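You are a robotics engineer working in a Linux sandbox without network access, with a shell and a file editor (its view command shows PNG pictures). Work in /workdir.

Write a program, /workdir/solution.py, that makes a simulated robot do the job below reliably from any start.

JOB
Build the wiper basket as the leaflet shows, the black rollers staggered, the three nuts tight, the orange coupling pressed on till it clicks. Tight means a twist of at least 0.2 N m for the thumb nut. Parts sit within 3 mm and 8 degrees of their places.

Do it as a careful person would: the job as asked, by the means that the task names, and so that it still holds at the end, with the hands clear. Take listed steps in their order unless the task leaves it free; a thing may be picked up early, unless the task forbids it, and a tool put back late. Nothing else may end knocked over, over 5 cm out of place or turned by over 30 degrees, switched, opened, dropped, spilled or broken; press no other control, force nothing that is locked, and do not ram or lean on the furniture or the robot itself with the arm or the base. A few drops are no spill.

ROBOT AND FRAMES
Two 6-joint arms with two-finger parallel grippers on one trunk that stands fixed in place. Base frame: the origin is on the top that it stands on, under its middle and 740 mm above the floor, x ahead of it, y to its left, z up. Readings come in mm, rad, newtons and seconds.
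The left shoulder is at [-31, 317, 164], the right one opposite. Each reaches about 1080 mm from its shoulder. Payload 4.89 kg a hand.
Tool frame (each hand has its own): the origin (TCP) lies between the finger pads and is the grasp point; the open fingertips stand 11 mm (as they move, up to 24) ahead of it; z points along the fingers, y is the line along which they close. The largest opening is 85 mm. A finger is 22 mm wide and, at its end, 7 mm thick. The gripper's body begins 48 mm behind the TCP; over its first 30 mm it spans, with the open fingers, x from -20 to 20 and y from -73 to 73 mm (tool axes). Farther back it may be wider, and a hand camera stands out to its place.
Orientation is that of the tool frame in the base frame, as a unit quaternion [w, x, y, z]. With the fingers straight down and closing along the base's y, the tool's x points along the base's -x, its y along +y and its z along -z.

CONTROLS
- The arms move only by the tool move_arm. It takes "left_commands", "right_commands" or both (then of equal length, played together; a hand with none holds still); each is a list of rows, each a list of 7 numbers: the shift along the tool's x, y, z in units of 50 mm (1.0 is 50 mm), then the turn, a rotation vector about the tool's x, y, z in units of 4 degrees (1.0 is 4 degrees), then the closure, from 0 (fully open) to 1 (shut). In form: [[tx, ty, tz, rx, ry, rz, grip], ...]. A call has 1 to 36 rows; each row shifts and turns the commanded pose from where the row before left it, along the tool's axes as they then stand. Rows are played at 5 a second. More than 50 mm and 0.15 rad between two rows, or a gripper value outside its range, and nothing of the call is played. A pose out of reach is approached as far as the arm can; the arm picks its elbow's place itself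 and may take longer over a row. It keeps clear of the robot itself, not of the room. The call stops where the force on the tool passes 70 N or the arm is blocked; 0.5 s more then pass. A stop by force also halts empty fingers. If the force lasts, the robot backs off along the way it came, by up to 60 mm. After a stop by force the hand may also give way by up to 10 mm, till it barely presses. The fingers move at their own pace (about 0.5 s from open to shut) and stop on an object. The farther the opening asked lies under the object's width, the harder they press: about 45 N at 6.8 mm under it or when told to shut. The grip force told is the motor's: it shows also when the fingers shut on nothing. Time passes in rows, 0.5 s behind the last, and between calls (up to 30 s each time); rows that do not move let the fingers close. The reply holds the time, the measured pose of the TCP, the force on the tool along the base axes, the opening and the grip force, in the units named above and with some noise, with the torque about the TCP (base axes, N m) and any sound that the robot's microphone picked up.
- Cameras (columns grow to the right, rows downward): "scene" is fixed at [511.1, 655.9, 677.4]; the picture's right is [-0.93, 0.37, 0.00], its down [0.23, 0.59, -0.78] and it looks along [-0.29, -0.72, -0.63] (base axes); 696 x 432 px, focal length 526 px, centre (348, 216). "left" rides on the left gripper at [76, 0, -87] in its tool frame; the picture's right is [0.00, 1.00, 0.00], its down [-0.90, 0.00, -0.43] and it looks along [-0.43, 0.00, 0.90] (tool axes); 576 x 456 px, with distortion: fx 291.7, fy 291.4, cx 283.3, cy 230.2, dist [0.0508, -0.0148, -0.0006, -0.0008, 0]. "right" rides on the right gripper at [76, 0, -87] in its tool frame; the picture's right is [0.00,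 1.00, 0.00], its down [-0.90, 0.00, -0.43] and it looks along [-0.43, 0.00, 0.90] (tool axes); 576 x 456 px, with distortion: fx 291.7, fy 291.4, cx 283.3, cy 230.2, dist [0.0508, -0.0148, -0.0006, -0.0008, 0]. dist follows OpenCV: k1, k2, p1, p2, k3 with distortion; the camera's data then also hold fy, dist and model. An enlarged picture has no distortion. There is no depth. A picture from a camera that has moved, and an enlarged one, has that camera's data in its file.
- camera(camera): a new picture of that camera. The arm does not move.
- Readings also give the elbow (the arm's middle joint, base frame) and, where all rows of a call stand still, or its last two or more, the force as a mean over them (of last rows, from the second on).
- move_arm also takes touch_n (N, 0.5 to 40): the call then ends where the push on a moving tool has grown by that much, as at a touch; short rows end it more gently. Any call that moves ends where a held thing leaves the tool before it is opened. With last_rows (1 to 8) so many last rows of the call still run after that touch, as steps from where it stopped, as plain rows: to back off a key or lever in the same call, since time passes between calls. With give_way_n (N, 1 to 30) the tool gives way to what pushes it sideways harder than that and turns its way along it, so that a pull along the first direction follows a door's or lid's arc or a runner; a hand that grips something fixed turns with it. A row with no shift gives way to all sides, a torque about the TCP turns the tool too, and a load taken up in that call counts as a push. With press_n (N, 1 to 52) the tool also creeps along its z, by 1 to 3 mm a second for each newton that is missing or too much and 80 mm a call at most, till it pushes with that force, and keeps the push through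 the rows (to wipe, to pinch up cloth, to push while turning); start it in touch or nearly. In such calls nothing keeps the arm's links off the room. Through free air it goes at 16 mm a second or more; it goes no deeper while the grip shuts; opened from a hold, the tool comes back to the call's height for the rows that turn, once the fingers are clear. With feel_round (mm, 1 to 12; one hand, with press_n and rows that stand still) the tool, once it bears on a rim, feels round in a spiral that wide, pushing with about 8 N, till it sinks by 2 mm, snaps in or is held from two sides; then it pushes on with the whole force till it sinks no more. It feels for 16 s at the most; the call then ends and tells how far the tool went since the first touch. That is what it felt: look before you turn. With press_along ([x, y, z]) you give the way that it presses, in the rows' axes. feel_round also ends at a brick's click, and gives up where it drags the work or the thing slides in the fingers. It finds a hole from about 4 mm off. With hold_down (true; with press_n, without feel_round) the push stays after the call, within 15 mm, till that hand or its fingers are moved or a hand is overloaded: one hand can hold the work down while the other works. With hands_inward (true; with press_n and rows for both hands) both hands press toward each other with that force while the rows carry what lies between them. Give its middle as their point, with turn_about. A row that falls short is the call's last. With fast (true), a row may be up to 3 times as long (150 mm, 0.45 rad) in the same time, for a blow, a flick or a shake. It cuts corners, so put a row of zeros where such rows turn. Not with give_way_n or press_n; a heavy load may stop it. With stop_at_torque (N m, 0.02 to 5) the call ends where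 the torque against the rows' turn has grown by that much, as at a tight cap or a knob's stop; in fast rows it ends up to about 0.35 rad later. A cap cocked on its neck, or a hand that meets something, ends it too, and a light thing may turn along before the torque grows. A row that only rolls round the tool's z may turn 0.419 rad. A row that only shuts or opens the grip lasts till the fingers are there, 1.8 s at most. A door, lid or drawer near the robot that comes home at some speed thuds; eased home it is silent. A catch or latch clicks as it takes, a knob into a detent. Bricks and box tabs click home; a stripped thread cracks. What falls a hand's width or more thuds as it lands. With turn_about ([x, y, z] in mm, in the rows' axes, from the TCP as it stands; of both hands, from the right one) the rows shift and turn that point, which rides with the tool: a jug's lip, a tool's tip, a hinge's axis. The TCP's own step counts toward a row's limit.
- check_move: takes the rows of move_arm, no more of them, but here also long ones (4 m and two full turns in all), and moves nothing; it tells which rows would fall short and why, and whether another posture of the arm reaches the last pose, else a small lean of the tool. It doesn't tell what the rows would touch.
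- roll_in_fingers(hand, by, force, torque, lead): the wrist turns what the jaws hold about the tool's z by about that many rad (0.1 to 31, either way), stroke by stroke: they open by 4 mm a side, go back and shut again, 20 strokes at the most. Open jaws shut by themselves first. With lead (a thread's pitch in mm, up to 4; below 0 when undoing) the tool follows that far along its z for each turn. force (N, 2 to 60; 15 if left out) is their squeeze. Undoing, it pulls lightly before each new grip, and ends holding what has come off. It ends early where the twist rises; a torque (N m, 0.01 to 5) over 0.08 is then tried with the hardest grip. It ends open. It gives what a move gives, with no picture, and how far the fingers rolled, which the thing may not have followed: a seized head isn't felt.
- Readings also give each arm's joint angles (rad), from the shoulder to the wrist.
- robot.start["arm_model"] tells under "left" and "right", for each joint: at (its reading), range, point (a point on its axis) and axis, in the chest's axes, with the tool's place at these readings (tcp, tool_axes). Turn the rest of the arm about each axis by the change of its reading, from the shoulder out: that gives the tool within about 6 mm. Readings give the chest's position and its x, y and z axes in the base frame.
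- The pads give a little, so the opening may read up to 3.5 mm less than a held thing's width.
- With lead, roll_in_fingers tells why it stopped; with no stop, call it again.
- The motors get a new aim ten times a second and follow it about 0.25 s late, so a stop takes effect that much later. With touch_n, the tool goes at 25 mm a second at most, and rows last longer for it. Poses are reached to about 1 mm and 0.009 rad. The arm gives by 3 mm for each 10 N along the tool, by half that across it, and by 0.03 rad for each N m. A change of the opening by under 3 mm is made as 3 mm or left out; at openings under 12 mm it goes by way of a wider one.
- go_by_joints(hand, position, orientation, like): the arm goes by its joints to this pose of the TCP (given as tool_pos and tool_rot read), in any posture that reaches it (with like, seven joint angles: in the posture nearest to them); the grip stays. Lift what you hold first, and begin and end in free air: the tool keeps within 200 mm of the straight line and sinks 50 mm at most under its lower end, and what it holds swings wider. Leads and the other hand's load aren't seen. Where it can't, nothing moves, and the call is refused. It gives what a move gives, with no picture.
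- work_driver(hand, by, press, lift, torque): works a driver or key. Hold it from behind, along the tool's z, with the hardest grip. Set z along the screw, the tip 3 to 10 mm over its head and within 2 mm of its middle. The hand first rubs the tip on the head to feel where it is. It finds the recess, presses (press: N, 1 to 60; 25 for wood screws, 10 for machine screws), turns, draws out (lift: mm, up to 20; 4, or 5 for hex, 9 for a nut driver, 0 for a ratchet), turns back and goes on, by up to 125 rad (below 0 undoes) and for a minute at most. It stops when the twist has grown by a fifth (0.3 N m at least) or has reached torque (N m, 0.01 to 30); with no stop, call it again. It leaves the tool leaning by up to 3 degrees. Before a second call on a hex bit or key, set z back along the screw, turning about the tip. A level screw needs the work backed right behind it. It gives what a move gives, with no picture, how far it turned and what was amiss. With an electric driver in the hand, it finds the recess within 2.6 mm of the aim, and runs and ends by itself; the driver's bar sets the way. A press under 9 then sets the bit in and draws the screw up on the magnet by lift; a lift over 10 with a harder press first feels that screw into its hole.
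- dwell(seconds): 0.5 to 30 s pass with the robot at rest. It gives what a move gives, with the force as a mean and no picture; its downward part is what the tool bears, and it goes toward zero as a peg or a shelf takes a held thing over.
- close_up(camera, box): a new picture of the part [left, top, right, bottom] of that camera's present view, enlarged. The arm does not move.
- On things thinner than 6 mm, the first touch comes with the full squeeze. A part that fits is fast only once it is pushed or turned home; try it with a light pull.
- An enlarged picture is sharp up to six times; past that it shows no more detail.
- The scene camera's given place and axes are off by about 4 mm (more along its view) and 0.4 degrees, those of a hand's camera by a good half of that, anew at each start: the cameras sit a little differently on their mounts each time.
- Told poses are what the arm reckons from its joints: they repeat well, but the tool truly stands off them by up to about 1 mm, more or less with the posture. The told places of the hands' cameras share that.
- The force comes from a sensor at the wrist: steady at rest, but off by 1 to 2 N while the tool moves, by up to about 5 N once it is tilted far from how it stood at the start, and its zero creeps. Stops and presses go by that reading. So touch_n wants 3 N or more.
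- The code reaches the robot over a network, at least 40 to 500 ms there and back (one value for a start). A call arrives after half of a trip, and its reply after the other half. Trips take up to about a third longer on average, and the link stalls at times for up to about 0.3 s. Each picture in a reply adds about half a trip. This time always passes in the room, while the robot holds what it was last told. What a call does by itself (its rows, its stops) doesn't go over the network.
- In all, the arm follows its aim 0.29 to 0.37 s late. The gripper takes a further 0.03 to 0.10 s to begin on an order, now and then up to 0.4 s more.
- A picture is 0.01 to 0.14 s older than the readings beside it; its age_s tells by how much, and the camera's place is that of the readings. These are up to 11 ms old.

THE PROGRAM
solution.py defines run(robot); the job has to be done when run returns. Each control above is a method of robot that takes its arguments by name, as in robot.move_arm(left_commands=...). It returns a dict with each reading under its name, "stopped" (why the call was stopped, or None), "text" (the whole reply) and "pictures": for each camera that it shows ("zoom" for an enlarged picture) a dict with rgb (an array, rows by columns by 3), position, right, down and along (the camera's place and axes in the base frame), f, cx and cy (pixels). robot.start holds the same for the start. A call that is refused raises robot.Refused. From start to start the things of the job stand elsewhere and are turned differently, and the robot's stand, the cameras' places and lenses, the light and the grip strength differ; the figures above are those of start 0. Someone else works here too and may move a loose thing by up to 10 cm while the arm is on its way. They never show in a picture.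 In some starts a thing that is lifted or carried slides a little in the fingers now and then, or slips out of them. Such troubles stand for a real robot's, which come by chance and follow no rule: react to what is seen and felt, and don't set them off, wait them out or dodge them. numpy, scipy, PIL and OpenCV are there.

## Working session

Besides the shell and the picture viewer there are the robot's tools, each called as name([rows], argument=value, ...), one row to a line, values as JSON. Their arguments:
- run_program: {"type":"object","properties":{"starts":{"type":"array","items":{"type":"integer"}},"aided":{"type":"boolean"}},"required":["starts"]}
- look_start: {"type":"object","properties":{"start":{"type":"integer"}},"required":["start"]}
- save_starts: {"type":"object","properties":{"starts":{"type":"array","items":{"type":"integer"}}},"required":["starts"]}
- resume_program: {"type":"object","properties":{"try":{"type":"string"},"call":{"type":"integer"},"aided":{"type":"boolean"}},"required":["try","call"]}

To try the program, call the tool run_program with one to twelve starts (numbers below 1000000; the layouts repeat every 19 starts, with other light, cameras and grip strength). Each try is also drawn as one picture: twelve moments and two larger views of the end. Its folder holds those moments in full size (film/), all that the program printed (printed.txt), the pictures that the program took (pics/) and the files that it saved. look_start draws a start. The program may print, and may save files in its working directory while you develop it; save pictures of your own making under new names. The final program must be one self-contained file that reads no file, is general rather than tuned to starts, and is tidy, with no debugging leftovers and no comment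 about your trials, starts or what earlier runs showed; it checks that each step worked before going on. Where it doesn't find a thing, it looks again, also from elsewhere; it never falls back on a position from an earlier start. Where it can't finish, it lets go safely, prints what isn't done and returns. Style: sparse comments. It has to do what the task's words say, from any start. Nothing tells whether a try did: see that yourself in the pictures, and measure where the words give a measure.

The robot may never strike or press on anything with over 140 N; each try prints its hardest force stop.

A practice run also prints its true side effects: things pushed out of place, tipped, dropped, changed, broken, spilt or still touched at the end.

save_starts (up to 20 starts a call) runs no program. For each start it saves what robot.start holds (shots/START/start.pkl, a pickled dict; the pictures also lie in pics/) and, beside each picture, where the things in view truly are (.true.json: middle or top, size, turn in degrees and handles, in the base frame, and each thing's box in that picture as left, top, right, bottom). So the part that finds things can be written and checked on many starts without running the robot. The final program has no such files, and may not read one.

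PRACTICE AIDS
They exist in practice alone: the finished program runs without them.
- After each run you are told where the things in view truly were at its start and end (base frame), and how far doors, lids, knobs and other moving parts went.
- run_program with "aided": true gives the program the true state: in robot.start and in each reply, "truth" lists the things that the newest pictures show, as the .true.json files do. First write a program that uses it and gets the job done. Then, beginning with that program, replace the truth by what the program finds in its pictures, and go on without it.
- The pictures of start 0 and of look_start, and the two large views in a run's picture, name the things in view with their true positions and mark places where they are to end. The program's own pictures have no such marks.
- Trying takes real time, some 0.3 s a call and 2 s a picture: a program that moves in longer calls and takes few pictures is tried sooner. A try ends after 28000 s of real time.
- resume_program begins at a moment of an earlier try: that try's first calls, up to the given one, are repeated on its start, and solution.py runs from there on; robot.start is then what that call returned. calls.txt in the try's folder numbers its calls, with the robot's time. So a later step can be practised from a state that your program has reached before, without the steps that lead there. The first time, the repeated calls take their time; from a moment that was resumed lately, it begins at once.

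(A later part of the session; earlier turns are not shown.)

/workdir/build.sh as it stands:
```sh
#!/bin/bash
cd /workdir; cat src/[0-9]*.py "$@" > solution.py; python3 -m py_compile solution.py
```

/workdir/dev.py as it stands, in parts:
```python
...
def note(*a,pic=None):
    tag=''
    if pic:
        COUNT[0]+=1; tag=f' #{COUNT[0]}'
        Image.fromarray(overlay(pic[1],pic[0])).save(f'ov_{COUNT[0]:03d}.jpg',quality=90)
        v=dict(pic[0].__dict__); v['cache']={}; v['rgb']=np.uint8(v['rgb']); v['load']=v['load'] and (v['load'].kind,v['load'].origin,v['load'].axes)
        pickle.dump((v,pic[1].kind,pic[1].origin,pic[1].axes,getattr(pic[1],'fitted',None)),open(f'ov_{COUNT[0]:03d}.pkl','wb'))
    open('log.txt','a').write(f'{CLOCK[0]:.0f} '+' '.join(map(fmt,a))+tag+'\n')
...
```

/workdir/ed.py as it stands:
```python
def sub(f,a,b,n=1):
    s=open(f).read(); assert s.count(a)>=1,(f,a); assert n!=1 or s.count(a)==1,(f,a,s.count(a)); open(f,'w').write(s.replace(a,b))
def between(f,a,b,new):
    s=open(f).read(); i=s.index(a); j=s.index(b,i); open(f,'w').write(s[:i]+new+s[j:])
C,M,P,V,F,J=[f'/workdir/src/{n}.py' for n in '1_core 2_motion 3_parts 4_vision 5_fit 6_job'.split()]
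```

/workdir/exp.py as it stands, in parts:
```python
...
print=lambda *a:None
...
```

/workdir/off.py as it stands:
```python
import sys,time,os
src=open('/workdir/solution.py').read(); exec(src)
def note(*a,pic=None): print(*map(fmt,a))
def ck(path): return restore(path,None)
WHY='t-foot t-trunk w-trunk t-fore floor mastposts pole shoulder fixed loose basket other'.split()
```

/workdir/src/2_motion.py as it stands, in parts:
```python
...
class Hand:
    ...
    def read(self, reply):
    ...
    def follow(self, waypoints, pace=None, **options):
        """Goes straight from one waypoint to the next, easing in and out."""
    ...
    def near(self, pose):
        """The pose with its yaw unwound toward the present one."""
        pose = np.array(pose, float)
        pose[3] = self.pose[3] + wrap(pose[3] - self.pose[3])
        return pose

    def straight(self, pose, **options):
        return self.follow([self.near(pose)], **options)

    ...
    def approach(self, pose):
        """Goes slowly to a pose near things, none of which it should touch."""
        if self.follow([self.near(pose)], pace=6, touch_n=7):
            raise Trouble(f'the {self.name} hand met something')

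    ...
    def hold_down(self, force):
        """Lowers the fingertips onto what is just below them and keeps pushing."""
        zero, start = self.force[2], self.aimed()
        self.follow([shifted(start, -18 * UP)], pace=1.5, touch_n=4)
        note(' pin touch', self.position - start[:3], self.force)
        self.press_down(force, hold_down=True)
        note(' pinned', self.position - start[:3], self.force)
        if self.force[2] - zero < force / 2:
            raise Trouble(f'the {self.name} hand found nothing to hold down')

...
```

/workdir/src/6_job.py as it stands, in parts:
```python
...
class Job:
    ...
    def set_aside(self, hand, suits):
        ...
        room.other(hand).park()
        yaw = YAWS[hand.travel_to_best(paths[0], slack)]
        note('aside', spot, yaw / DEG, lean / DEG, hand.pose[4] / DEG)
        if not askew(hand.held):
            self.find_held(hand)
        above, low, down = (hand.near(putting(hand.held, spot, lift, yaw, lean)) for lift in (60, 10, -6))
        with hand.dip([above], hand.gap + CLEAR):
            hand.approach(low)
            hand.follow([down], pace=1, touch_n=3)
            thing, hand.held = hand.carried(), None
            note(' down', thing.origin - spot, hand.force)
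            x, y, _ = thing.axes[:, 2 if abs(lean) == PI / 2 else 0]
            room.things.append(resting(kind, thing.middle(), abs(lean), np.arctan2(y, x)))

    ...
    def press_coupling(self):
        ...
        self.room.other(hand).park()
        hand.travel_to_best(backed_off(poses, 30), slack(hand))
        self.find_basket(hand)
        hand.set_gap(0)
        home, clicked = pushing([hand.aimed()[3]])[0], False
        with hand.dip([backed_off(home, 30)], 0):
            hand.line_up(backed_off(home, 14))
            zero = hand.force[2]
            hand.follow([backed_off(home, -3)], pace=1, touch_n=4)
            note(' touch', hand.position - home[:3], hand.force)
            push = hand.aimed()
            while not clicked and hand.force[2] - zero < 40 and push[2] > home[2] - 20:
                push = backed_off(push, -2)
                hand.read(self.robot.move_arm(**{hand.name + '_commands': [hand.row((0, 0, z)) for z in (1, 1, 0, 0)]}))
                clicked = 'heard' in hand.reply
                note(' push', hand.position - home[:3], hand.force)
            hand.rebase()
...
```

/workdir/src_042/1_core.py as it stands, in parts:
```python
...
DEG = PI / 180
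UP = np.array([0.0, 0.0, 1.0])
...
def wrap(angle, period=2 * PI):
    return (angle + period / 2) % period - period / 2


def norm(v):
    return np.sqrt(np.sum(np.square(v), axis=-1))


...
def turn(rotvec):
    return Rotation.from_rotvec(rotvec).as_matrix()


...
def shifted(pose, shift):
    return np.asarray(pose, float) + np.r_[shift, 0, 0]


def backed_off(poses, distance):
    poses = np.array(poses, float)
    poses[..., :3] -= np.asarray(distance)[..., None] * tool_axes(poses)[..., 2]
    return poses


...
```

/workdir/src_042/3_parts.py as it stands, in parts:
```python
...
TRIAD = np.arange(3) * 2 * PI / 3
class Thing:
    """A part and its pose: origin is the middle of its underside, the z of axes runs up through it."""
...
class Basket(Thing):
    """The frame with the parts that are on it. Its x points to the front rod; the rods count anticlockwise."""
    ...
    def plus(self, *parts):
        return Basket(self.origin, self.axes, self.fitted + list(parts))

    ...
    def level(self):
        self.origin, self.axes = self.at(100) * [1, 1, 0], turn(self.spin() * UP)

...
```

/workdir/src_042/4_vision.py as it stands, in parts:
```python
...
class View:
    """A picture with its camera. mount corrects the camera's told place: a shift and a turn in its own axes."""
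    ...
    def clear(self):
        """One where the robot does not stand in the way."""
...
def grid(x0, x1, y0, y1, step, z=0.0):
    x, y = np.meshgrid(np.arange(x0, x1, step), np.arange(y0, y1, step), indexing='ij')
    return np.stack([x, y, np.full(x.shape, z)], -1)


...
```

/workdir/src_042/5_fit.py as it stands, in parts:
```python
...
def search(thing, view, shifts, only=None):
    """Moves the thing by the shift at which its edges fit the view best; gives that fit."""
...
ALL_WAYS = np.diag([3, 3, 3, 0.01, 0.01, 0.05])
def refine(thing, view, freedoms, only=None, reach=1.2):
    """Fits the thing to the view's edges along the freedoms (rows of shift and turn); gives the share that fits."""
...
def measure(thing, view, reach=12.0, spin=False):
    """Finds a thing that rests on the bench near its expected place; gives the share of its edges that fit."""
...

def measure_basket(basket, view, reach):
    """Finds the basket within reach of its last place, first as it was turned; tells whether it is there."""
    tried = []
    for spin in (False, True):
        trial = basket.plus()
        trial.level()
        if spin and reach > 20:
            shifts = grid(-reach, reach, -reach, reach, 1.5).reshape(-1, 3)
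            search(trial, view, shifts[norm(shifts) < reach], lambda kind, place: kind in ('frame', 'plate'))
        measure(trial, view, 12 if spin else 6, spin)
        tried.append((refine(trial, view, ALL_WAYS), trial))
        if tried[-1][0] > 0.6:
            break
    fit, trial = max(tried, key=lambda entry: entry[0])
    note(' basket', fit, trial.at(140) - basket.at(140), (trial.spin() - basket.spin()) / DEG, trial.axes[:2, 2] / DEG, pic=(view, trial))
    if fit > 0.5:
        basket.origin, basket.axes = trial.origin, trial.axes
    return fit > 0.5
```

```bash
cd /workdir; cp -r src src_043; python3 - <<'E'
from ed import *
sub(J,"hand.follow([down], ","hand.straight(down, ",n=5)
sub(J,"hand.follow([backed_off(home, -3)], ","hand.straight(backed_off(home, -3), ")
sub(M,"if self.follow([self.near(pose)], pace=6, touch_n=7):","if self.straight(pose, pace=6, touch_n=7):")
sub(M,"self.follow([shifted(start, -18 * UP)], pace=1.5, touch_n=4)","self.straight(shifted(start, -18 * UP), pace=1.5, touch_n=4)")
between(F,"def measure_basket(","    note(' basket'",'''def measure_basket(basket, view, reach):
    """Finds the basket within reach of its last place, first as it was turned; tells whether it is there."""
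    tried = []
    for spin, third in ((False, 0), (True, 0), (True, 1), (True, 2)):
        trial = basket.plus()
        trial.level()
        trial.axes = trial.axes @ turn(TRIAD[third] * UP)
        if spin and reach > 20:
            shifts = grid(-reach, reach, -reach, reach, 1.5).reshape(-1, 3)
            search(trial, view, shifts[norm(shifts) < reach], lambda kind, place: kind in ('frame', 'plate'))
        measure(trial, view, 12 if spin else 6, spin)
        tried.append((refine(trial, view, ALL_WAYS) - 0.06 * (third > 0), trial))
        if tried[0][0] > 0.6:
            break
    note('  thirds', *[entry[0] for entry in tried]) if len(tried) > 1 else 0
    fit, trial = max(tried, key=lambda entry: entry[0])
''')
E
grep -n "follow(" src/*.py; ./build.sh dev.py; cat t20.py | head -30; cat ov.py | head -30
```

```text
src/2_motion.py:156:    def follow(self, waypoints, pace=None, **options):
src/2_motion.py:187:        return self.follow([self.near(pose)], **options)
src/2_motion.py:364:        stopped = self.follow(way)
import pickle,numpy as np,glob
np.set_printoptions(precision=1,suppress=True,linewidth=200)
for f in sorted(glob.glob('runs/042_start*/out.pkl')):
    O=pickle.load(open(f,'rb'))
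    print('==',f[5:-8],O[0]['name'],'tilt',round(O[0]['pose'][4]*57.3),'plate shift',O[0]['b'][:2],'n',len(O),'plain',[float(round(t['d1'][2],1)) for t in O if t['d1'][2]<=8.3])
    for t in O:
        def rel(x):
            if x[0] is None or x[1] is None: return '-'
            return '%s t%s'%(np.array(x[0][0])-np.array(x[1][0]),x[0][1])
        if t['d1'][2]>8.3: print('  o%.1f'%np.linalg.norm(t['o']),'d1 %.1f'%t['d1'][2],rel(t['t1']),'| d2',t['d2'],'f2',t['f2'].round(0),rel(t['t2']))
def overlay(thing,view,only=None):
    im=np.clip(view.rgb,0,255).astype(np.uint8).copy()
    pts,ways=visible_edges(thing,view,only)
    if len(pts):
        w=match(thing,view,pts,ways,1.3)[2]
        for u,k in zip(edge_pixels(thing,view,pts,ways)[0],w):
            cv2.circle(im,(int(u[0]*16),int(u[1]*16)),14,(0,255,0) if k>.5 else (255,0,0),-1,cv2.LINE_AA,4)
    return im
```

```bash
cd /workdir; cat > t27.py <<'E'
from off import *
import off,re,glob,pickle
from multiprocessing import Pool
def load(p):
    v,kind,o,a,fitted=pickle.load(open(p,'rb')); w=View.__new__(View); w.__dict__.update(v); w.rgb=np.float32(w.rgb); w.load=w.load and Thing(*w.load)
    return w,Basket(o,a,fitted)
OUT=[]
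off.note=lambda *a,pic=None: OUT.append(a) if a[0]=='  thirds' else None
def one(p):
    w,b=load(p); t=b.plus(); t.axes=t.axes@turn([0,0,0.4]); t.origin=t.origin+[5,-4,0]; OUT.clear()
    t0=time.time(); measure_basket(t,w,12)
    return p[5:],len(b.fitted),round(wrap(t.spin()-b.spin())/DEG),[round(x,2) for x in OUT[0][1:]] if OUT else None,round(time.time()-t0,1)
w,b=load('runs/043_start10/ov_034.pkl'); t=b.plus(); t.axes=t.axes@turn([0,0,0.6]); measure_basket(t,w,12); print((t.spin()-b.spin())/DEG,OUT)
ps=[]
for f in sorted(glob.glob('runs/042_start*/log.txt'))[:5]:
    ns=re.findall(r' basket .*#(\d+)',open(f).read()); ps+=[f[:-7]+'ov_%03d.pkl'%int(n) for n in ns[::4][:10]]
for r in Pool(6).map(one,ps): print(*r)
E
nproc; OMP_NUM_THREADS=1 timeout 550 python3 t27.py
```

```text
2
120.11571693646655 [('  thirds', 0.3875978424631433, 0.6882301888789831, 0.8298163737827828, 0.603592172174992)]
```

```bash
cd /workdir; pkill -f t27.py; sed -i 's/^for r in Pool(6).map(one,ps): print(\*r)/for p in ps[::2]: print(*one(p),flush=True)/' t27.py; timeout 300 python3 t27.py
```

```text
120.11571693646655 [('  thirds', 0.3875978424631433, 0.6882301888789831, 0.8298163737827828, 0.603592172174992)]
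042_start212/ov_011.pkl 0 0 [0.34, 0.89, 0.83, 0.84] 3.5
042_start212/ov_026.pkl 4 0 [0.38, 0.82, 0.61, 0.66] 15.1
042_start212/ov_042.pkl 8 0 [0.37, 0.83, 0.66, 0.65] 29.0
042_start212/ov_056.pkl 11 0 [0.41, 0.82, 0.53, 0.57] 48.8
042_start212/ov_070.pkl 13 25 [0.54, 0.34, 0.31, 0.27] 53.1
042_start215/ov_011.pkl 0 0 [0.43, 0.75, 0.69, 0.69] 2.2
042_start215/ov_026.pkl 4 0 [0.31, 0.8, 0.59, 0.58] 11.7
042_start215/ov_042.pkl 8 0 [0.27, 0.82, 0.55, 0.56] 25.4
042_start215/ov_058.pkl 11 0 [0.42, 0.84, 0.56, 0.6] 42.0
042_start215/ov_074.pkl 13 0 [0.52, 0.86, 0.62, 0.64] 54.2
042_start219/ov_011.pkl 0 0 [0.36, 0.87, 0.81, 0.81] 3.0
```

```bash
cd /workdir; python3 - <<'E'
from ed import *
between(F,"def measure_basket(","    note(' basket'",'''def measure_basket(basket, view, reach):
    """Finds the basket within reach of its last place, first as it was turned; tells whether it is there."""
    tried = []
    for spin in (False, True):
        rough = basket.plus()
        rough.level()
        if spin and reach > 20:
            shifts = grid(-reach, reach, -reach, reach, 1.5).reshape(-1, 3)
            search(rough, view, shifts[norm(shifts) < reach], lambda kind, place: kind in ('frame', 'plate'))
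        measure(rough, view, 12 if spin else 6, spin)
        for angle in TRIAD if spin else [0]:
            trial = Basket(rough.origin, rough.axes @ turn(angle * UP), rough.fitted)
            tried.append((refine(trial, view, ALL_WAYS) - 0.06 * (angle > 0), trial))
        if tried[0][0] > 0.6:
            break
    note('  thirds', *[entry[0] for entry in tried]) if len(tried) > 1 else 0
    fit, trial = max(tried, key=lambda entry: entry[0])
''')
E
./build.sh dev.py; sed -i 's/ps\[::2\]/ps[1::4]/' t27.py; timeout 300 python3 t27.py; cat final.py
```

```text
120.11574275795968 [('  thirds', 0.3875978424631433, np.float64(0.6882301888789831), np.float64(0.8298096225669715), np.float64(0.6040814574809414))]
042_start212/ov_018.pkl 2 0 [0.36, np.float64(0.84), np.float64(0.58), np.float64(0.57)] 3.6
042_start212/ov_050.pkl 10 22 None 1.7
042_start212/ov_076.pkl 13 8 [0.52, np.float64(0.74), np.float64(0.69), np.float64(0.67)] 15.7
042_start215/ov_034.pkl 6 0 [0.28, np.float64(0.84), np.float64(0.67), np.float64(0.63)] 7.8
042_start215/ov_066.pkl 12 0 [0.44, np.float64(0.84), np.float64(0.55), np.float64(0.53)] 19.0
042_start219/ov_019.pkl 2 0 [0.36, np.float64(0.83), np.float64(0.51), np.float64(0.46)] 2.7
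042_start219/ov_051.pkl 10 19 None 1.6
042_start219/ov_079.pkl 12 24 [0.52, np.float64(0.23), np.float64(0.18), np.float64(0.19)] 22.8
042_start46/ov_035.pkl 6 0 [0.36, np.float64(0.75), np.float64(0.53), np.float64(0.6)] 6.1
042_start46/ov_063.pkl 12 0 [0.41, np.float64(0.79), np.float64(0.53), np.float64(0.51)] 19.1
042_start47/ov_019.pkl 2 0 [0.34, np.float64(0.84), np.float64(0.55), np.float64(0.62)] 3.3
042_start47/ov_050.pkl 10 0 [0.59, np.float64(0.86), np.float64(0.74), np.float64(0.75)] 16.7
042_start47/ov_076.pkl 13 0 [0.46, np.float64(0.82), np.float64(0.7), np.float64(0.73)] 22.8
import glob,re,ast
text=''.join(open(f).read() for f in sorted(glob.glob('/workdir/src/[0-9]*.py')))
lines=[l for l in text.split('\n') if not (l.rstrip().endswith('#dev') or re.match(r'\s*note\(',l))]
text='\n'.join(lines); open('/workdir/solution.py','w').write(text)
tree=ast.parse(text)
names=[n.id for n in ast.walk(tree) if isinstance(n,ast.Name) and isinstance(n.ctx,ast.Load)]+[n.attr for n in ast.walk(tree) if isinstance(n,ast.Attribute) and isinstance(n.ctx,ast.Load)]
for n in ast.walk(tree):
    if isinstance(n,(ast.FunctionDef,ast.ClassDef)) and n.name not in names and not n.name.startswith('__'): print('unused def',n.name)
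    if isinstance(n,ast.Attribute) and isinstance(n.ctx,ast.Store) and n.attr not in names: print('unused attr',n.attr)
    if isinstance(n,ast.FunctionDef):
        load={m.id for m in ast.walk(n) if isinstance(m,ast.Name) and isinstance(m.ctx,ast.Load)}
        for m in ast.walk(n):
            if isinstance(m,ast.Name) and isinstance(m.ctx,ast.Store) and m.id not in load and m.id!='_': print('unused local',n.name,m.id)
        for a in n.args.args:
            if a.arg not in load and a.arg!='self': print('unused arg',n.name,a.arg)
for n in tree.body:
    if isinstance(n,ast.Assign):
        for t in n.targets:
            if isinstance(t,ast.Name) and t.id not in names: print('unused const',t.id)
import builtins
defined={n.id for n in ast.walk(tree) if isinstance(n,ast.Name) and isinstance(n.ctx,ast.Store)}|{n.name for n in ast.walk(tree) if isinstance(n,(ast.FunctionDef,ast.ClassDef,ast.ExceptHandler))}|{n.arg for n in ast.walk(tree) if isinstance(n,ast.arg)}|{(a.asname or a.name) for n in ast.walk(tree) if isinstance(n,(ast.Import,ast.ImportFrom)) for a in n.names}|set(dir(builtins))
print('undefined',{n.id for n in ast.walk(tree) if isinstance(n,ast.Name)}-defined)
print(len(lines),'lines; long:',[(i+1,len(l)) for i,l in enumerate(lines) if len(l)>120])
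```

```bash
cd /workdir; cat runs/042_start*/log.txt | grep " basket" | awk '{printf "%.2f\n", int($3*50)/50}' | sort | uniq -c | tr '\n' ';'; echo; cat > t28.py <<'E'
exec(open('t27.py').read().split("w,b=load('runs/043")[0])
import off
FIT=[]
off.note=lambda *a,pic=None: FIT.append(a[1]) if a[0]==' basket' else None
for f in sorted(glob.glob('runs/042_start*/log.txt'))[:6]:
    for n in re.findall(r' basket .*#(\d+)',open(f).read())[18::3][:5]:
        w,b=load(f[:-7]+'ov_%03d.pkl'%int(n)); r=[]
        for ang in (0,0.15,0.4):
            t=b.plus(); t.level(); t.axes=t.axes@turn([0,0,ang]); measure(t,w,6); r.append('%.2f/%d'%(refine(t,w,ALL_WAYS),round(wrap(t.spin()-b.spin())/DEG)))
        print(f[5:-8],n,len(b.fitted),*r,flush=True)
E
timeout 400 python3 t28.py
```

```text
      2 0.68;      5 0.70;      8 0.72;     12 0.74;     22 0.76;     61 0.78;    120 0.80;    124 0.82;     99 0.84;     66 0.86;     42 0.88;     15 0.90;      2 0.92;      1 0.94;
042_start212 46 9 0.79/0 0.40/7 0.25/24
042_start212 53 10 0.78/0 0.49/5 0.37/24
042_start212 56 11 0.82/0 0.72/1 0.41/21
042_start212 61 12 0.85/0 0.51/5 0.40/24
042_start212 64 12 0.89/0 0.51/9 0.42/21
042_start215 46 9 0.81/0 0.45/7 0.31/24
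042_start215 55 10 0.84/0 0.58/4 0.38/24
042_start215 58 11 0.84/0 0.51/4 0.42/25
042_start215 65 12 0.86/0 0.62/7 0.59/26
042_start215 68 12 0.86/0 0.49/7 0.41/22
042_start219 47 9 0.76/0 0.48/9 0.28/25
042_start219 52 11 0.87/0 0.62/9 0.61/22
042_start219 55 11 0.85/0 0.63/9 0.59/24
042_start219 59 12 0.77/0 0.56/12 0.54/22
042_start219 62 11 0.85/0 0.65/3 0.50/21
042_start46 47 9 0.85/0 0.44/8 0.20/23
042_start46 52 11 0.85/0 0.55/4 0.44/26
042_start46 55 11 0.82/0 0.47/10 0.44/20
042_start46 62 12 0.83/0 0.47/9 0.42/24
042_start46 69 12 0.85/0 0.54/8 0.58/26
042_start47 46 9 0.85/0 0.52/5 0.30/23
042_start47 53 10 0.80/0 0.53/4 0.40/24
042_start47 56 11 0.80/0 0.45/6 0.41/25
042_start47 61 12 0.84/0 0.58/8 0.57/24
042_start47 64 12 0.82/0 0.44/4 0.39/24
042_start50 42 6 0.77/0 0.45/7 0.27/19
042_start50 47 7 0.88/0 0.59/8 0.40/20
042_start50 52 7 0.84/0 0.68/5 0.42/21
```

```bash
cd /workdir; python3 - <<'E'
from ed import *
sub(F,"if tried[0][0] > 0.6:","if tried[0][0] > 0.7:")
E
./build.sh dev.py; timeout 500 python3 t3.py 0 2>&1 | tail -4 | cut -c1-200; python3 final.py; cp solution.py final_044.py; cp -r src src_044; diff final_040.py final_044.py | grep -c '^[<>]'; python3 -c "import ast;ast.parse(open('solution.py').read())"; grep -nE "note\(|#dev|open\(" solution.py
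```

```text
 0 left 0 asides 1 r55/8p r55/8p r55/8p sim 620 cpu 23 34@185 33@185 
unused def run
undefined set()
1876 lines; long: []
102
```

run_program(starts=[218,221,223,224,225,226,227,228,231,233,236,239], aided=false)

```text
start 218: the program ran to its end; ended at 1151 s after 487 calls; force stops 0; side effects: none; picture: runs/044_start218/film.png
truly, at the start (base frame, mm): wiper frame middle [151.0, 7.0, 73.0], turned -85.0 degrees; long roller middle [270.0, 242.0, 23.0], turned -83.0 degrees; long roller middle [310.0, 133.0, 23.0], turned -90.0 degrees; long roller middle [252.0, 135.0, 23.0], turned -73.0 degrees; short roller middle [102.0, 231.0, 13.0], turned -127.0 degrees; long roller middle [105.0, 287.0, 23.0], turned -104.0 degrees; long roller middle [71.0, 125.0, 23.0], turned -108.0 degrees; long roller middle [238.0, 82.0, 23.0], turned -80.0 degrees; short roller middle [181.0, 137.0, 13.0], turned -97.0 degrees; top plate middle [279.0, -28.0, 20.0], turned -94.0 degrees; thumb nut middle [123.0, -129.0, 8.0], turned -106.0 degrees; thumb nut middle [45.0, -146.0, 8.0], turned -52.0 degrees; drive coupling middle [270.0, -139.0, 16.0], turned -52.0 degrees; leaflet middle [482.0, 49.0, 133.0], turned -84.0 degrees
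truly, at the end (base frame, mm): wiper frame middle [151.0, 7.0, 73.0], turned -86.0 degrees; long roller middle [115.0, 5.0, 107.0], turned -81.0 degrees; long roller middle [166.0, 40.0, 82.0], turned -78.0 degrees; long roller middle [115.0, 5.0, 62.0], turned -74.0 degrees; short roller middle [172.0, -23.0, 72.0], turned -124.0 degrees; long roller middle [171.0, -22.0, 107.0], turned -104.0 degrees; long roller middle [167.0, 40.0, 37.0], turned -107.0 degrees; long roller middle [172.0, -23.0, 37.0], turned -96.0 degrees; short roller middle [115.0, 4.0, 27.0], turned -88.0 degrees; top plate middle [151.0, 7.0, 151.0], turned -86.0 degrees; thumb nut middle [115.0, 5.0, 144.0], turned -129.0 degrees; thumb nut middle [171.0, -22.0, 144.0], turned -159.0 degrees; thumb nut middle [167.0, 40.0, 144.0], turned 58.0 degrees; drive coupling middle [151.0, 7.0, 174.0], turned -51.0 degrees
Trouble with "long roller on rod 2 in layer 1": the long roller is not where it was.
The wiper basket is built.

start 221: the program ran to its end; ended at 1188 s after 466 calls; force stops 0; side effects: none; picture: runs/044_start221/film.png
truly, at the start (base frame, mm): wiper frame middle [194.0, 29.0, 73.0], turned -123.0 degrees; short roller middle [60.0, 289.0, 13.0], turned -109.0 degrees; long roller middle [258.0, 336.0, 23.0], turned -85.0 degrees; long roller middle [297.0, 108.0, 23.0], turned -100.0 degrees; long roller middle [191.0, 149.0, 23.0], turned -61.0 degrees; short roller middle [8.0, 171.0, 13.0], turned -129.0 degrees; long roller middle [182.0, 243.0, 23.0], turned -109.0 degrees; long roller middle [234.0, 204.0, 23.0], turned -56.0 degrees; long roller middle [35.0, 85.0, 23.0], turned -125.0 degrees; short roller middle [129.0, 237.0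, 13.0], turned -66.0 degrees; top plate middle [248.0, -165.0, 20.0], turned -94.0 degrees; thumb nut middle [89.0, -47.0, 8.0], turned -60.0 degrees; thumb nut middle [77.0, -148.0, 8.0], turned -66.0 degrees; thumb nut middle [115.0, -299.0, 8.0], turned -123.0 degrees; drive coupling middle [271.0, -259.0, 16.0], turned -81.0 degrees; leaflet middle [454.0, 12.0, 133.0], turned -83.0 degrees
truly, at the end (base frame, mm): wiper frame middle [194.0, 27.0, 73.0], turned -124.0 degrees; short roller middle [227.0, 43.0, 117.0], turned -112.0 degrees; long roller middle [192.0, -9.0, 107.0], turned -87.0 degrees; long roller middle [226.0, 42.0, 37.0], turned -102.0 degrees; long roller middle [191.0, -9.0, 37.0], turned -59.0 degrees; short roller middle [192.0, -9.0, 72.0], turned -128.0 degrees; long roller middle [164.0, 47.0, 107.0], turned -109.0 degrees; long roller middle [227.0, 42.0, 82.0], turned -47.0 degrees; long roller middle [165.0, 47.0, 62.0], turned -117.0 degrees; short roller middle [164.0, 47.0, 27.0], turned -117.0 degrees; top plate middle [194.0, 27.0, 151.0], turned -123.0 degrees; thumb nut middle [192.0, -9.0, 144.0], turned -58.0 degrees; thumb nut middle [164.0, 47.0, 144.0], turned -56.0 degrees; thumb nut middle [227.0, 43.0, 144.0], turned 155.0 degrees; drive coupling middle [194.0, 27.0, 174.0], turned -81.0 degrees
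The wiper basket is built.

start 223: the program ran to its end; ended at 1069 s after 447 calls; force stops 0; side effects: none; picture: runs/044_start223/film.png
truly, at the start (base frame, mm): wiper frame middle [222.0, 41.0, 73.0], turned -116.0 degrees; short roller middle [-25.0, 206.0, 13.0], turned -75.0 degrees; long roller middle [273.0, 297.0, 23.0], turned -58.0 degrees; long roller middle [192.0, 262.0, 23.0], turned -61.0 degrees; long roller middle [86.0, 49.0, 23.0], turned -119.0 degrees; short roller middle [109.0, 197.0, 13.0], turned -63.0 degrees; long roller middle [188.0, 315.0, 23.0], turned -99.0 degrees; long roller middle [116.0, 248.0, 23.0], turned -110.0 degrees; long roller middle [186.0, 140.0, 23.0], turned -77.0 degrees; short roller middle [22.0, 107.0, 13.0], turned -113.0 degrees; top plate middle [260.0, -105.0, 20.0], turned -99.0 degrees; thumb nut middle [134.0, -61.0, 8.0], turned -99.0 degrees; thumb nut middle [80.0, -118.0, 8.0], turned -113.0 degrees; thumb nut middle [54.0, -168.0, 8.0], turned -98.0 degrees; drive coupling middle [297.0, -210.0, 16.0], turned -100.0 degrees; leaflet middle [476.0, 96.0, 133.0], turned -94.0 degrees
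truly, at the end (base frame, mm): wiper frame middle [222.0, 40.0, 73.0], turned -117.0 degrees; short roller middle [252.0, 59.0, 117.0], turned -74.0 degrees; long roller middle [190.0, 55.0, 107.0], turned -57.0 degrees; long roller middle [189.0, 56.0, 62.0], turned -80.0 degrees; long roller middle [251.0, 59.0, 37.0], turned -117.0 degrees; short roller middle [190.0, 56.0, 27.0], turned -65.0 degrees; long roller middle [224.0, 4.0, 107.0], turned -98.0 degrees; long roller middle [251.0, 59.0, 82.0], turned -120.0 degrees; long roller middle [224.0, 4.0, 37.0], turned -87.0 degrees; short roller middle [224.0, 4.0, 72.0], turned -111.0 degrees; top plate middle [221.0, 40.0, 151.0], turned -117.0 degrees; thumb nut middle [189.0, 56.0, 144.0], turned -130.0 degrees; thumb nut middle [224.0, 4.0, 144.0], turned -35.0 degrees; thumb nut middle [252.0, 59.0, 144.0], turned -153.0 degrees; drive coupling middle [221.0, 40.0, 174.0], turned -100.0 degrees
The wiper basket is built.

start 224: the program ran to its end; ended at 1264 s after 475 calls; force stops 0; side effects: none; picture: runs/044_start224/film.png
truly, at the start (base frame, mm): wiper frame middle [206.0, -10.0, 73.0], turned -81.0 degrees; short roller middle [-10.0, 260.0, 13.0], turned -118.0 degrees; long roller middle [301.0, 271.0, 23.0], turned -79.0 degrees; long roller middle [224.0, 282.0, 23.0], turned -58.0 degrees; long roller middle [310.0, 82.0, 23.0], turned -89.0 degrees; short roller middle [59.0, 284.0, 13.0], turned -88.0 degrees; long roller middle [165.0, 308.0, 23.0], turned -120.0 degrees; long roller middle [141.0, 255.0, 23.0], turned -110.0 degrees; long roller middle [17.0, 129.0, 23.0], turned -109.0 degrees; short roller middle [79.0, 224.0, 13.0], turned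 -64.0 degrees; top plate middle [248.0, -157.0, 20.0], turned -62.0 degrees; thumb nut middle [98.0, -123.0, 8.0], turned -83.0 degrees; thumb nut middle [38.0, -91.0, 8.0], turned -96.0 degrees; thumb nut middle [43.0, -157.0, 8.0], turned -64.0 degrees; leaflet middle [457.0, 124.0, 133.0], turned -85.0 degrees
truly, at the end (base frame, mm): wiper frame middle [205.0, -9.0, 73.0], turned -90.0 degrees; short roller middle [222.0, 22.0, 117.0], turned -117.0 degrees; long roller middle [168.0, -10.0, 107.0], turned -81.0 degrees; long roller middle [222.0, 22.0, 82.0], turned -78.0 degrees; long roller middle [223.0, -41.0, 37.0], turned -110.0 degrees; short roller middle [223.0, -41.0, 72.0], turned -94.0 degrees; long roller middle [223.0, -40.0, 107.0], turned -129.0 degrees; long roller middle [168.0, -10.0, 62.0], turned -117.0 degrees; long roller middle [222.0, 22.0, 37.0], turned -103.0 degrees; short roller middle [168.0, -10.0, 27.0], turned -81.0 degrees; top plate middle [204.0, -9.0, 151.0], turned -90.0 degrees; thumb nut middle [169.0, -10.0, 144.0], turned -57.0 degrees; thumb nut middle [223.0, -41.0, 144.0], turned -92.0 degrees; thumb nut middle [222.0, 22.0, 144.0], turned -173.0 degrees; drive coupling middle [204.0, -9.0, 174.0], turned -52.0 degrees; leaflet middle [457.0, 124.0, 133.0], turned -85.0 degrees
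Trouble with "long roller on rod 1 in layer 3": the long roller is not where it was.
The wiper basket is built.

start 225: the program ran to its end; ended at 1350 s after 484 calls; force stops 0; side effects: none; picture: runs/044_start225/film.png
truly, at the start (base frame, mm): wiper frame middle [142.0, -9.0, 73.0], turned -126.0 degrees; short roller middle [57.0, 242.0, 13.0], turned -125.0 degrees; long roller middle [344.0, 171.0, 23.0], turned -71.0 degrees; long roller middle [292.0, 177.0, 23.0], turned -92.0 degrees; long roller middle [306.0, 107.0, 23.0], turned -97.0 degrees; short roller middle [110.0, 150.0, 13.0], turned -115.0 degrees; long roller middle [123.0, 234.0, 23.0], turned -60.0 degrees; long roller middle [9.0, 96.0, 23.0], turned -115.0 degrees; long roller middle [207.0, 107.0, 23.0], turned -91.0 degrees; short roller middle [162.0, 148.0, 13.0], turned -79.0 degrees; top plate middle [311.0, -166.0, 20.0], turned -86.0 degrees; thumb nut middle [79.0, -124.0, 8.0], turned -57.0 degrees; thumb nut middle [131.0, -189.0, 8.0], turned -127.0 degrees; thumb nut middle [191.0, -195.0, 8.0], turned -79.0 degrees; drive coupling middle [245.0, -341.0, 16.0], turned -120.0 degrees; leaflet middle [506.0, 36.0, 133.0], turned -87.0 degrees
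truly, at the end (base frame, mm): wiper frame middle [142.0, -11.0, 73.0], turned -126.0 degrees; short roller middle [175.0, 4.0, 117.0], turned -125.0 degrees; long roller middle [138.0, -47.0, 107.0], turned -70.0 degrees; long roller middle [175.0, 4.0, 82.0], turned -92.0 degrees; long roller middle [175.0, 4.0, 37.0], turned -105.0 degrees; short roller middle [138.0, -47.0, 72.0], turned -109.0 degrees; long roller middle [112.0, 10.0, 107.0], turned -62.0 degrees; long roller middle [113.0, 10.0, 62.0], turned -118.0 degrees; long roller middle [138.0, -47.0, 37.0], turned -82.0 degrees; short roller middle [112.0, 10.0, 27.0], turned -84.0 degrees; top plate middle [142.0, -11.0, 151.0], turned -126.0 degrees; thumb nut middle [113.0, 10.0, 144.0], turned 150.0 degrees; thumb nut middle [138.0, -47.0, 144.0], turned -61.0 degrees; thumb nut middle [175.0, 3.0, 144.0], turned -159.0 degrees; drive coupling middle [142.0, -11.0, 174.0], turned -119.0 degrees
Trouble with "long roller on rod 3 in layer 1": the long roller is not where it was.
The wiper basket is built.

start 226: the program ran to its end; ended at 1443 s after 589 calls; force stops 0; side effects: none; picture: runs/044_start226/film.png
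truly, at the start (base frame, mm): wiper frame middle [143.0, 37.0, 73.0], turned -65.0 degrees; long roller middle [265.0, 229.0, 23.0], turned -102.0 degrees; long roller middle [204.0, 235.0, 23.0], turned -96.0 degrees; long roller middle [182.0, 180.0, 23.0], turned -88.0 degrees; short roller middle [-12.0, 180.0, 13.0], turned -94.0 degrees; long roller middle [249.0, 312.0, 23.0], turned -53.0 degrees; long roller middle [251.0, 111.0, 23.0], turned -75.0 degrees; long roller middle [9.0, 127.0, 23.0], turned -90.0 degrees; short roller middle [67.0, 185.0, 13.0], turned -72.0 degrees; top plate middle [210.0, -131.0, 20.0], turned -111.0 degrees; thumb nut middle [100.0, -136.0, 8.0], turned -103.0 degrees; thumb nut middle [5.0, -194.0, 8.0], turned -67.0 degrees; leaflet middle [436.0, 71.0, 133.0], turned -91.0 degrees
truly, at the end (base frame, mm): wiper frame middle [142.0, 38.0, 73.0], turned -64.0 degrees; long roller middle [109.0, 22.0, 107.0], turned -102.0 degrees; long roller middle [110.0, 22.0, 62.0], turned -73.0 degrees; short roller middle [109.0, 22.0, 27.0], turned 34.0 degrees; top plate middle [142.0, 38.0, 151.0], turned -65.0 degrees; thumb nut middle [110.0, 22.0, 144.0], turned -120.0 degrees; thumb nut middle [145.0, 74.0, 144.0], turned -131.0 degrees; thumb nut middle [172.0, 17.0, 144.0], turned -147.0 degrees; drive coupling middle [142.0, 38.0, 174.0], turned -63.0 degrees
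Trouble with "nut on rod 2": the nut has slipped out of the fingers.
Trouble with "nut on rod 2": the nut has slipped out of the fingers.
Trouble with "nut on rod 3": the nut has slipped out of the fingers.
Trouble with "nut on rod 3": the right hand fell short.
Trouble with "nut on rod 3": the right hand has no clear way.
The wiper basket is built.

start 227: the program ran to its end; ended at 1196 s after 466 calls; force stops 0; side effects: none; picture: runs/044_start227/film.png
truly, at the start (base frame, mm): wiper frame middle [144.0, -2.0, 73.0], turned -82.0 degrees; short roller middle [3.0, 240.0, 13.0], turned -57.0 degrees; long roller middle [280.0, 274.0, 23.0], turned -97.0 degrees; long roller middle [190.0, 217.0, 23.0], turned -111.0 degrees; long roller middle [332.0, 41.0, 23.0], turned -91.0 degrees; short roller middle [-20.0, 171.0, 13.0], turned -104.0 degrees; long roller middle [251.0, 185.0, 23.0], turned -76.0 degrees; long roller middle [240.0, 106.0, 23.0], turned -87.0 degrees; short roller middle [38.0, 90.0, 13.0], turned -67.0 degrees; top plate middle [300.0, -188.0, 20.0], turned -94.0 degrees; thumb nut middle [5.0, -129.0, 8.0], turned -105.0 degrees; thumb nut middle [136.0, -210.0, 8.0], turned -56.0 degrees; thumb nut middle [129.0, -282.0, 8.0], turned -70.0 degrees; drive coupling middle [236.0, -317.0, 16.0], turned -62.0 degrees; leaflet middle [489.0, -95.0, 133.0], turned -90.0 degrees
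truly, at the end (base frame, mm): wiper frame middle [143.0, -3.0, 73.0], turned -83.0 degrees; long roller middle [164.0, -32.0, 107.0], turned -97.0 degrees; long roller middle [157.0, 30.0, 37.0], turned -77.0 degrees; short roller middle [164.0, -32.0, 72.0], turned -104.0 degrees; long roller middle [106.0, -8.0, 62.0], turned -92.0 degrees; long roller middle [106.0, -7.0, 107.0], turned -110.0 degrees; long roller middle [164.0, -31.0, 37.0], turned -80.0 degrees; top plate middle [142.0, -3.0, 151.0], turned -83.0 degrees; thumb nut middle [107.0, -7.0, 144.0], turned -113.0 degrees; thumb nut middle [164.0, -32.0, 144.0], turned -142.0 degrees; thumb nut middle [157.0, 30.0, 144.0], turned 17.0 degrees; drive coupling middle [142.0, -3.0, 174.0], turned -62.0 degrees
Trouble with "nut on rod 3": the nut has slipped out of the fingers.
The wiper basket is built.

start 228: the program ran to its end; ended at 1233 s after 486 calls; force stops 0; side effects: none; picture: runs/044_start228/film.png
truly, at the start (base frame, mm): wiper frame middle [124.0, -42.0, 73.0], turned 66.0 degrees; short roller middle [247.0, -352.0, 13.0], turned 102.0 degrees; long roller middle [66.0, -291.0, 23.0], turned 90.0 degrees; long roller middle [0.0, -158.0, 23.0], turned 65.0 degrees; long roller middle [78.0, -181.0, 23.0], turned 58.0 degrees; short roller middle [146.0, -293.0, 13.0], turned 119.0 degrees; long roller middle [289.0, -188.0, 23.0], turned 75.0 degrees; long roller middle [192.0, -273.0, 23.0], turned 101.0 degrees; long roller middle [278.0, -56.0, 23.0], turned 101.0 degrees; short roller middle [149.0, -161.0, 13.0], turned 125.0 degrees; top plate middle [5.0, 124.0, 20.0], turned 102.0 degrees; thumb nut middle [243.0, 123.0, 8.0], turned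 105.0 degrees; thumb nut middle [297.0, 81.0, 8.0], turned 75.0 degrees
truly, at the end (base frame, mm): wiper frame middle [125.0, -40.0, 73.0], turned 65.0 degrees; long roller middle [122.0, -4.0, 107.0], turned -170.0 degrees; long roller middle [157.0, -56.0, 62.0], turned 64.0 degrees; long roller middle [121.0, -5.0, 37.0], turned 45.0 degrees; short roller middle [121.0, -5.0, 72.0], turned 118.0 degrees; long roller middle [95.0, -61.0, 82.0], turned 33.0 degrees; long roller middle [158.0, -56.0, 107.0], turned 138.0 degrees; long roller middle [95.0, -61.0, 37.0], turned 105.0 degrees; short roller middle [157.0, -56.0, 27.0], turned 126.0 degrees; top plate middle [125.0, -41.0, 151.0], turned 65.0 degrees; thumb nut middle [157.0, -55.0, 144.0], turned 104.0 degrees; thumb nut middle [121.0, -4.0, 144.0], turned -18.0 degrees; thumb nut middle [95.0, -61.0, 144.0], turned 1.0 degrees; drive coupling middle [125.0, -41.0, 174.0], turned 86.0 degrees
Trouble with "long roller on rod 2 in layer 1": the long roller is not where it was.
The wiper basket is built.

start 231: the program ran to its end; ended at 1500 s after 595 calls; force stops 0; side effects: none; picture: runs/044_start231/film.png
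truly, at the start (base frame, mm): wiper frame middle [132.0, 94.0, 73.0], turned 119.0 degrees; short roller middle [155.0, -198.0, 13.0], turned 113.0 degrees; long roller middle [-19.0, -221.0, 23.0], turned 77.0 degrees; long roller middle [60.0, -159.0, 23.0], turned 119.0 degrees; long roller middle [106.0, -54.0, 23.0], turned 109.0 degrees; short roller middle [221.0, -167.0, 13.0], turned 73.0 degrees; long roller middle [106.0, -234.0, 23.0], turned 100.0 degrees; long roller middle [132.0, -114.0, 23.0], turned 87.0 degrees; long roller middle [273.0, 59.0, 23.0], turned 61.0 degrees; short roller middle [263.0, -56.0, 13.0], turned 100.0 degrees; top plate middle [82.0, 257.0, 20.0], turned 76.0 degrees; thumb nut middle [274.0, 150.0, 8.0], turned 99.0 degrees; thumb nut middle [249.0, 240.0, 8.0], turned 59.0 degrees; thumb nut middle [303.0, 286.0, 8.0], turned 124.0 degrees
truly, at the end (base frame, mm): wiper frame middle [135.0, 99.0, 73.0], turned 115.0 degrees; long roller middle [132.0, 64.0, 82.0], turned 115.0 degrees; long roller middle [131.0, 63.0, 37.0], turned 167.0 degrees; short roller middle [132.0, 64.0, 117.0], turned 68.0 degrees; long roller middle [168.0, 114.0, 107.0], turned 36.0 degrees; long roller middle [168.0, 114.0, 62.0], turned 94.0 degrees; short roller middle [167.0, 114.0, 27.0], turned 79.0 degrees; top plate middle [135.0, 99.0, 151.0], turned 115.0 degrees; thumb nut middle [132.0, 63.0, 144.0], turned -19.0 degrees; thumb nut middle [105.0, 119.0, 144.0], turned 135.0 degrees; thumb nut middle [167.0, 114.0, 144.0], turned 10.0 degrees; drive coupling middle [135.0, 99.0, 174.0], turned 101.0 degrees
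Trouble with "short roller on rod 2 in layer 2": the short roller is not where it was.
Trouble with "long roller on rod 2 in layer 3": the long roller has slipped out of the fingers.
Trouble with "top plate on the rods": the plate has slipped out of the fingers.
Trouble with "nut on rod 1": the nut has slipped out of the fingers.
The wiper basket is built.

start 233: the program ran to its end; ended at 1197 s after 492 calls; force stops 0; side effects: none; picture: runs/044_start233/film.png
truly, at the start (base frame, mm): wiper frame middle [198.0, 41.0, 73.0], turned -91.0 degrees; short roller middle [2.0, 288.0, 13.0], turned -127.0 degrees; long roller middle [270.0, 261.0, 23.0], turned -64.0 degrees; long roller middle [181.0, 289.0, 23.0], turned -108.0 degrees; long roller middle [214.0, 158.0, 23.0], turned -117.0 degrees; short roller middle [93.0, 219.0, 13.0], turned -62.0 degrees; long roller middle [248.0, 326.0, 23.0], turned -115.0 degrees; long roller middle [186.0, 223.0, 23.0], turned -111.0 degrees; short roller middle [73.0, 125.0, 13.0], turned -104.0 degrees; top plate middle [238.0, -103.0, 20.0], turned -115.0 degrees; thumb nut middle [174.0, -209.0, 8.0], turned -74.0 degrees; drive coupling middle [239.0, -271.0, 16.0], turned -55.0 degrees; leaflet middle [481.0, 37.0, 133.0], turned -80.0 degrees
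truly, at the end (base frame, mm): wiper frame middle [199.0, 41.0, 73.0], turned -95.0 degrees; short roller middle [220.0, 71.0, 117.0], turned -129.0 degrees; long roller middle [219.0, 71.0, 82.0], turned -66.0 degrees; long roller middle [164.0, 44.0, 107.0], turned -131.0 degrees; long roller middle [215.0, 9.0, 37.0], turned -116.0 degrees; short roller middle [214.0, 9.0, 72.0], turned -55.0 degrees; long roller middle [214.0, 9.0, 107.0], turned -159.0 degrees; long roller middle [164.0, 44.0, 62.0], turned -63.0 degrees; long roller middle [219.0, 71.0, 37.0], turned -110.0 degrees; short roller middle [164.0, 44.0, 27.0], turned -108.0 degrees; top plate middle [200.0, 41.0, 151.0], turned -95.0 degrees; thumb nut middle [164.0, 44.0, 144.0], turned 160.0 degrees; thumb nut middle [220.0, 71.0, 144.0], turned -25.0 degrees; thumb nut middle [215.0, 8.0, 144.0], turned -162.0 degrees; drive coupling middle [200.0, 41.0, 174.0], turned -55.0 degrees
Trouble with "top plate on the rods": it does not go over the studs.
The wiper basket is built.

start 236: the program ran to its end; ended at 1452 s after 573 calls; force stops 0; side effects: none; picture: runs/044_start236/film.png
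truly, at the start (base frame, mm): wiper frame middle [208.0, 19.0, 73.0], turned -85.0 degrees; long roller middle [262.0, 189.0, 23.0], turned -105.0 degrees; long roller middle [88.0, 122.0, 23.0], turned -55.0 degrees; long roller middle [138.0, 103.0, 23.0], turned -75.0 degrees; short roller middle [197.0, 109.0, 13.0], turned -103.0 degrees; long roller middle [211.0, 262.0, 23.0], turned -55.0 degrees; long roller middle [131.0, 281.0, 23.0], turned -56.0 degrees; long roller middle [67.0, 59.0, 23.0], turned -71.0 degrees; short roller middle [187.0, 197.0, 13.0], turned -68.0 degrees; top plate middle [227.0, -147.0, 20.0], turned -54.0 degrees; thumb nut middle [39.0, -212.0, 8.0], turned -79.0 degrees; drive coupling middle [143.0, -281.0, 16.0], turned -113.0 degrees; leaflet middle [459.0, -95.0, 133.0], turned -78.0 degrees
truly, at the end (base frame, mm): wiper frame middle [206.0, 20.0, 73.0], turned -92.0 degrees; short roller middle [225.0, 50.0, 117.0], turned -122.0 degrees; long roller middle [223.0, -12.0, 107.0], turned -5.0 degrees; long roller middle [170.0, 21.0, 62.0], turned -76.0 degrees; long roller middle [224.0, -12.0, 37.0], turned -56.0 degrees; short roller middle [170.0, 21.0, 27.0], turned -83.0 degrees; long roller middle [225.0, 50.0, 82.0], turned -39.0 degrees; long roller middle [170.0, 21.0, 107.0], turned -83.0 degrees; long roller middle [225.0, 50.0, 37.0], turned -75.0 degrees; short roller middle [223.0, -12.0, 72.0], turned -77.0 degrees; top plate middle [206.0, 20.0, 151.0], turned -93.0 degrees; thumb nut middle [170.0, 21.0, 144.0], turned -38.0 degrees; thumb nut middle [225.0, 50.0, 144.0], turned 46.0 degrees; thumb nut middle [223.0, -12.0, 144.0], turned -13.0 degrees; drive coupling middle [206.0, 20.0, 174.0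], turned -113.0 degrees; leaflet middle [442.0, -108.0, 133.0], turned -83.0 degrees
Trouble with "short roller on rod 2 in layer 2": the short roller is not where it was.
Trouble with "long roller on rod 3 in layer 2": the long roller has slipped out of the fingers.
Trouble with "long roller on rod 2 in layer 3": the long roller has slipped out of the fingers.
The wiper basket is built.

start 239: the program ran to its end; ended at 1239 s after 479 calls; force stops 0; side effects: none; picture: runs/044_start239/film.png
truly, at the start (base frame, mm): wiper frame middle [112.0, 10.0, 73.0], turned 91.0 degrees; short roller middle [163.0, -340.0, 13.0], turned 58.0 degrees; long roller middle [-30.0, -287.0, 23.0], turned 74.0 degrees; long roller middle [86.0, -113.0, 23.0], turned 114.0 degrees; long roller middle [1.0, -171.0, 23.0], turned 109.0 degrees; short roller middle [256.0, -214.0, 13.0], turned 88.0 degrees; long roller middle [94.0, -228.0, 23.0], turned 87.0 degrees; long roller middle [292.0, -128.0, 23.0], turned 78.0 degrees; long roller middle [91.0, -166.0, 23.0], turned 54.0 degrees; short roller middle [207.0, -41.0, 13.0], turned 118.0 degrees; top plate middle [59.0, 141.0, 20.0], turned 75.0 degrees; thumb nut middle [155.0, 124.0, 8.0], turned 72.0 degrees; thumb nut middle [248.0, 190.0, 8.0], turned 94.0 degrees; thumb nut middle [203.0, 303.0, 8.0], turned 106.0 degrees; drive coupling middle [50.0, 288.0, 16.0], turned 100.0 degrees
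truly, at the end (base frame, mm): wiper frame middle [111.0, 11.0, 73.0], turned 91.0 degrees; long roller middle [92.0, 42.0, 107.0], turned 19.0 degrees; long roller middle [92.0, 42.0, 37.0], turned -37.0 degrees; long roller middle [147.0, 11.0, 62.0], turned 111.0 degrees; short roller middle [92.0, 42.0, 72.0], turned 127.0 degrees; long roller middle [148.0, 11.0, 107.0], turned 88.0 degrees; long roller middle [93.0, -21.0, 82.0], turned 67.0 degrees; long roller middle [93.0, -21.0, 37.0], turned -56.0 degrees; short roller middle [147.0, 11.0, 27.0], turned 117.0 degrees; top plate middle [110.0, 11.0, 151.0], turned 90.0 degrees; thumb nut middle [147.0, 11.0, 144.0], turned 64.0 degrees; thumb nut middle [93.0, 42.0, 144.0], turned -173.0 degrees; thumb nut middle [93.0, -21.0, 144.0], turned 20.0 degrees; drive coupling middle [110.0, 11.0, 174.0], turned 119.0 degrees
Trouble with "long roller on rod 2 in layer 1": the long roller is not where it was.
The wiper basket is built.
```

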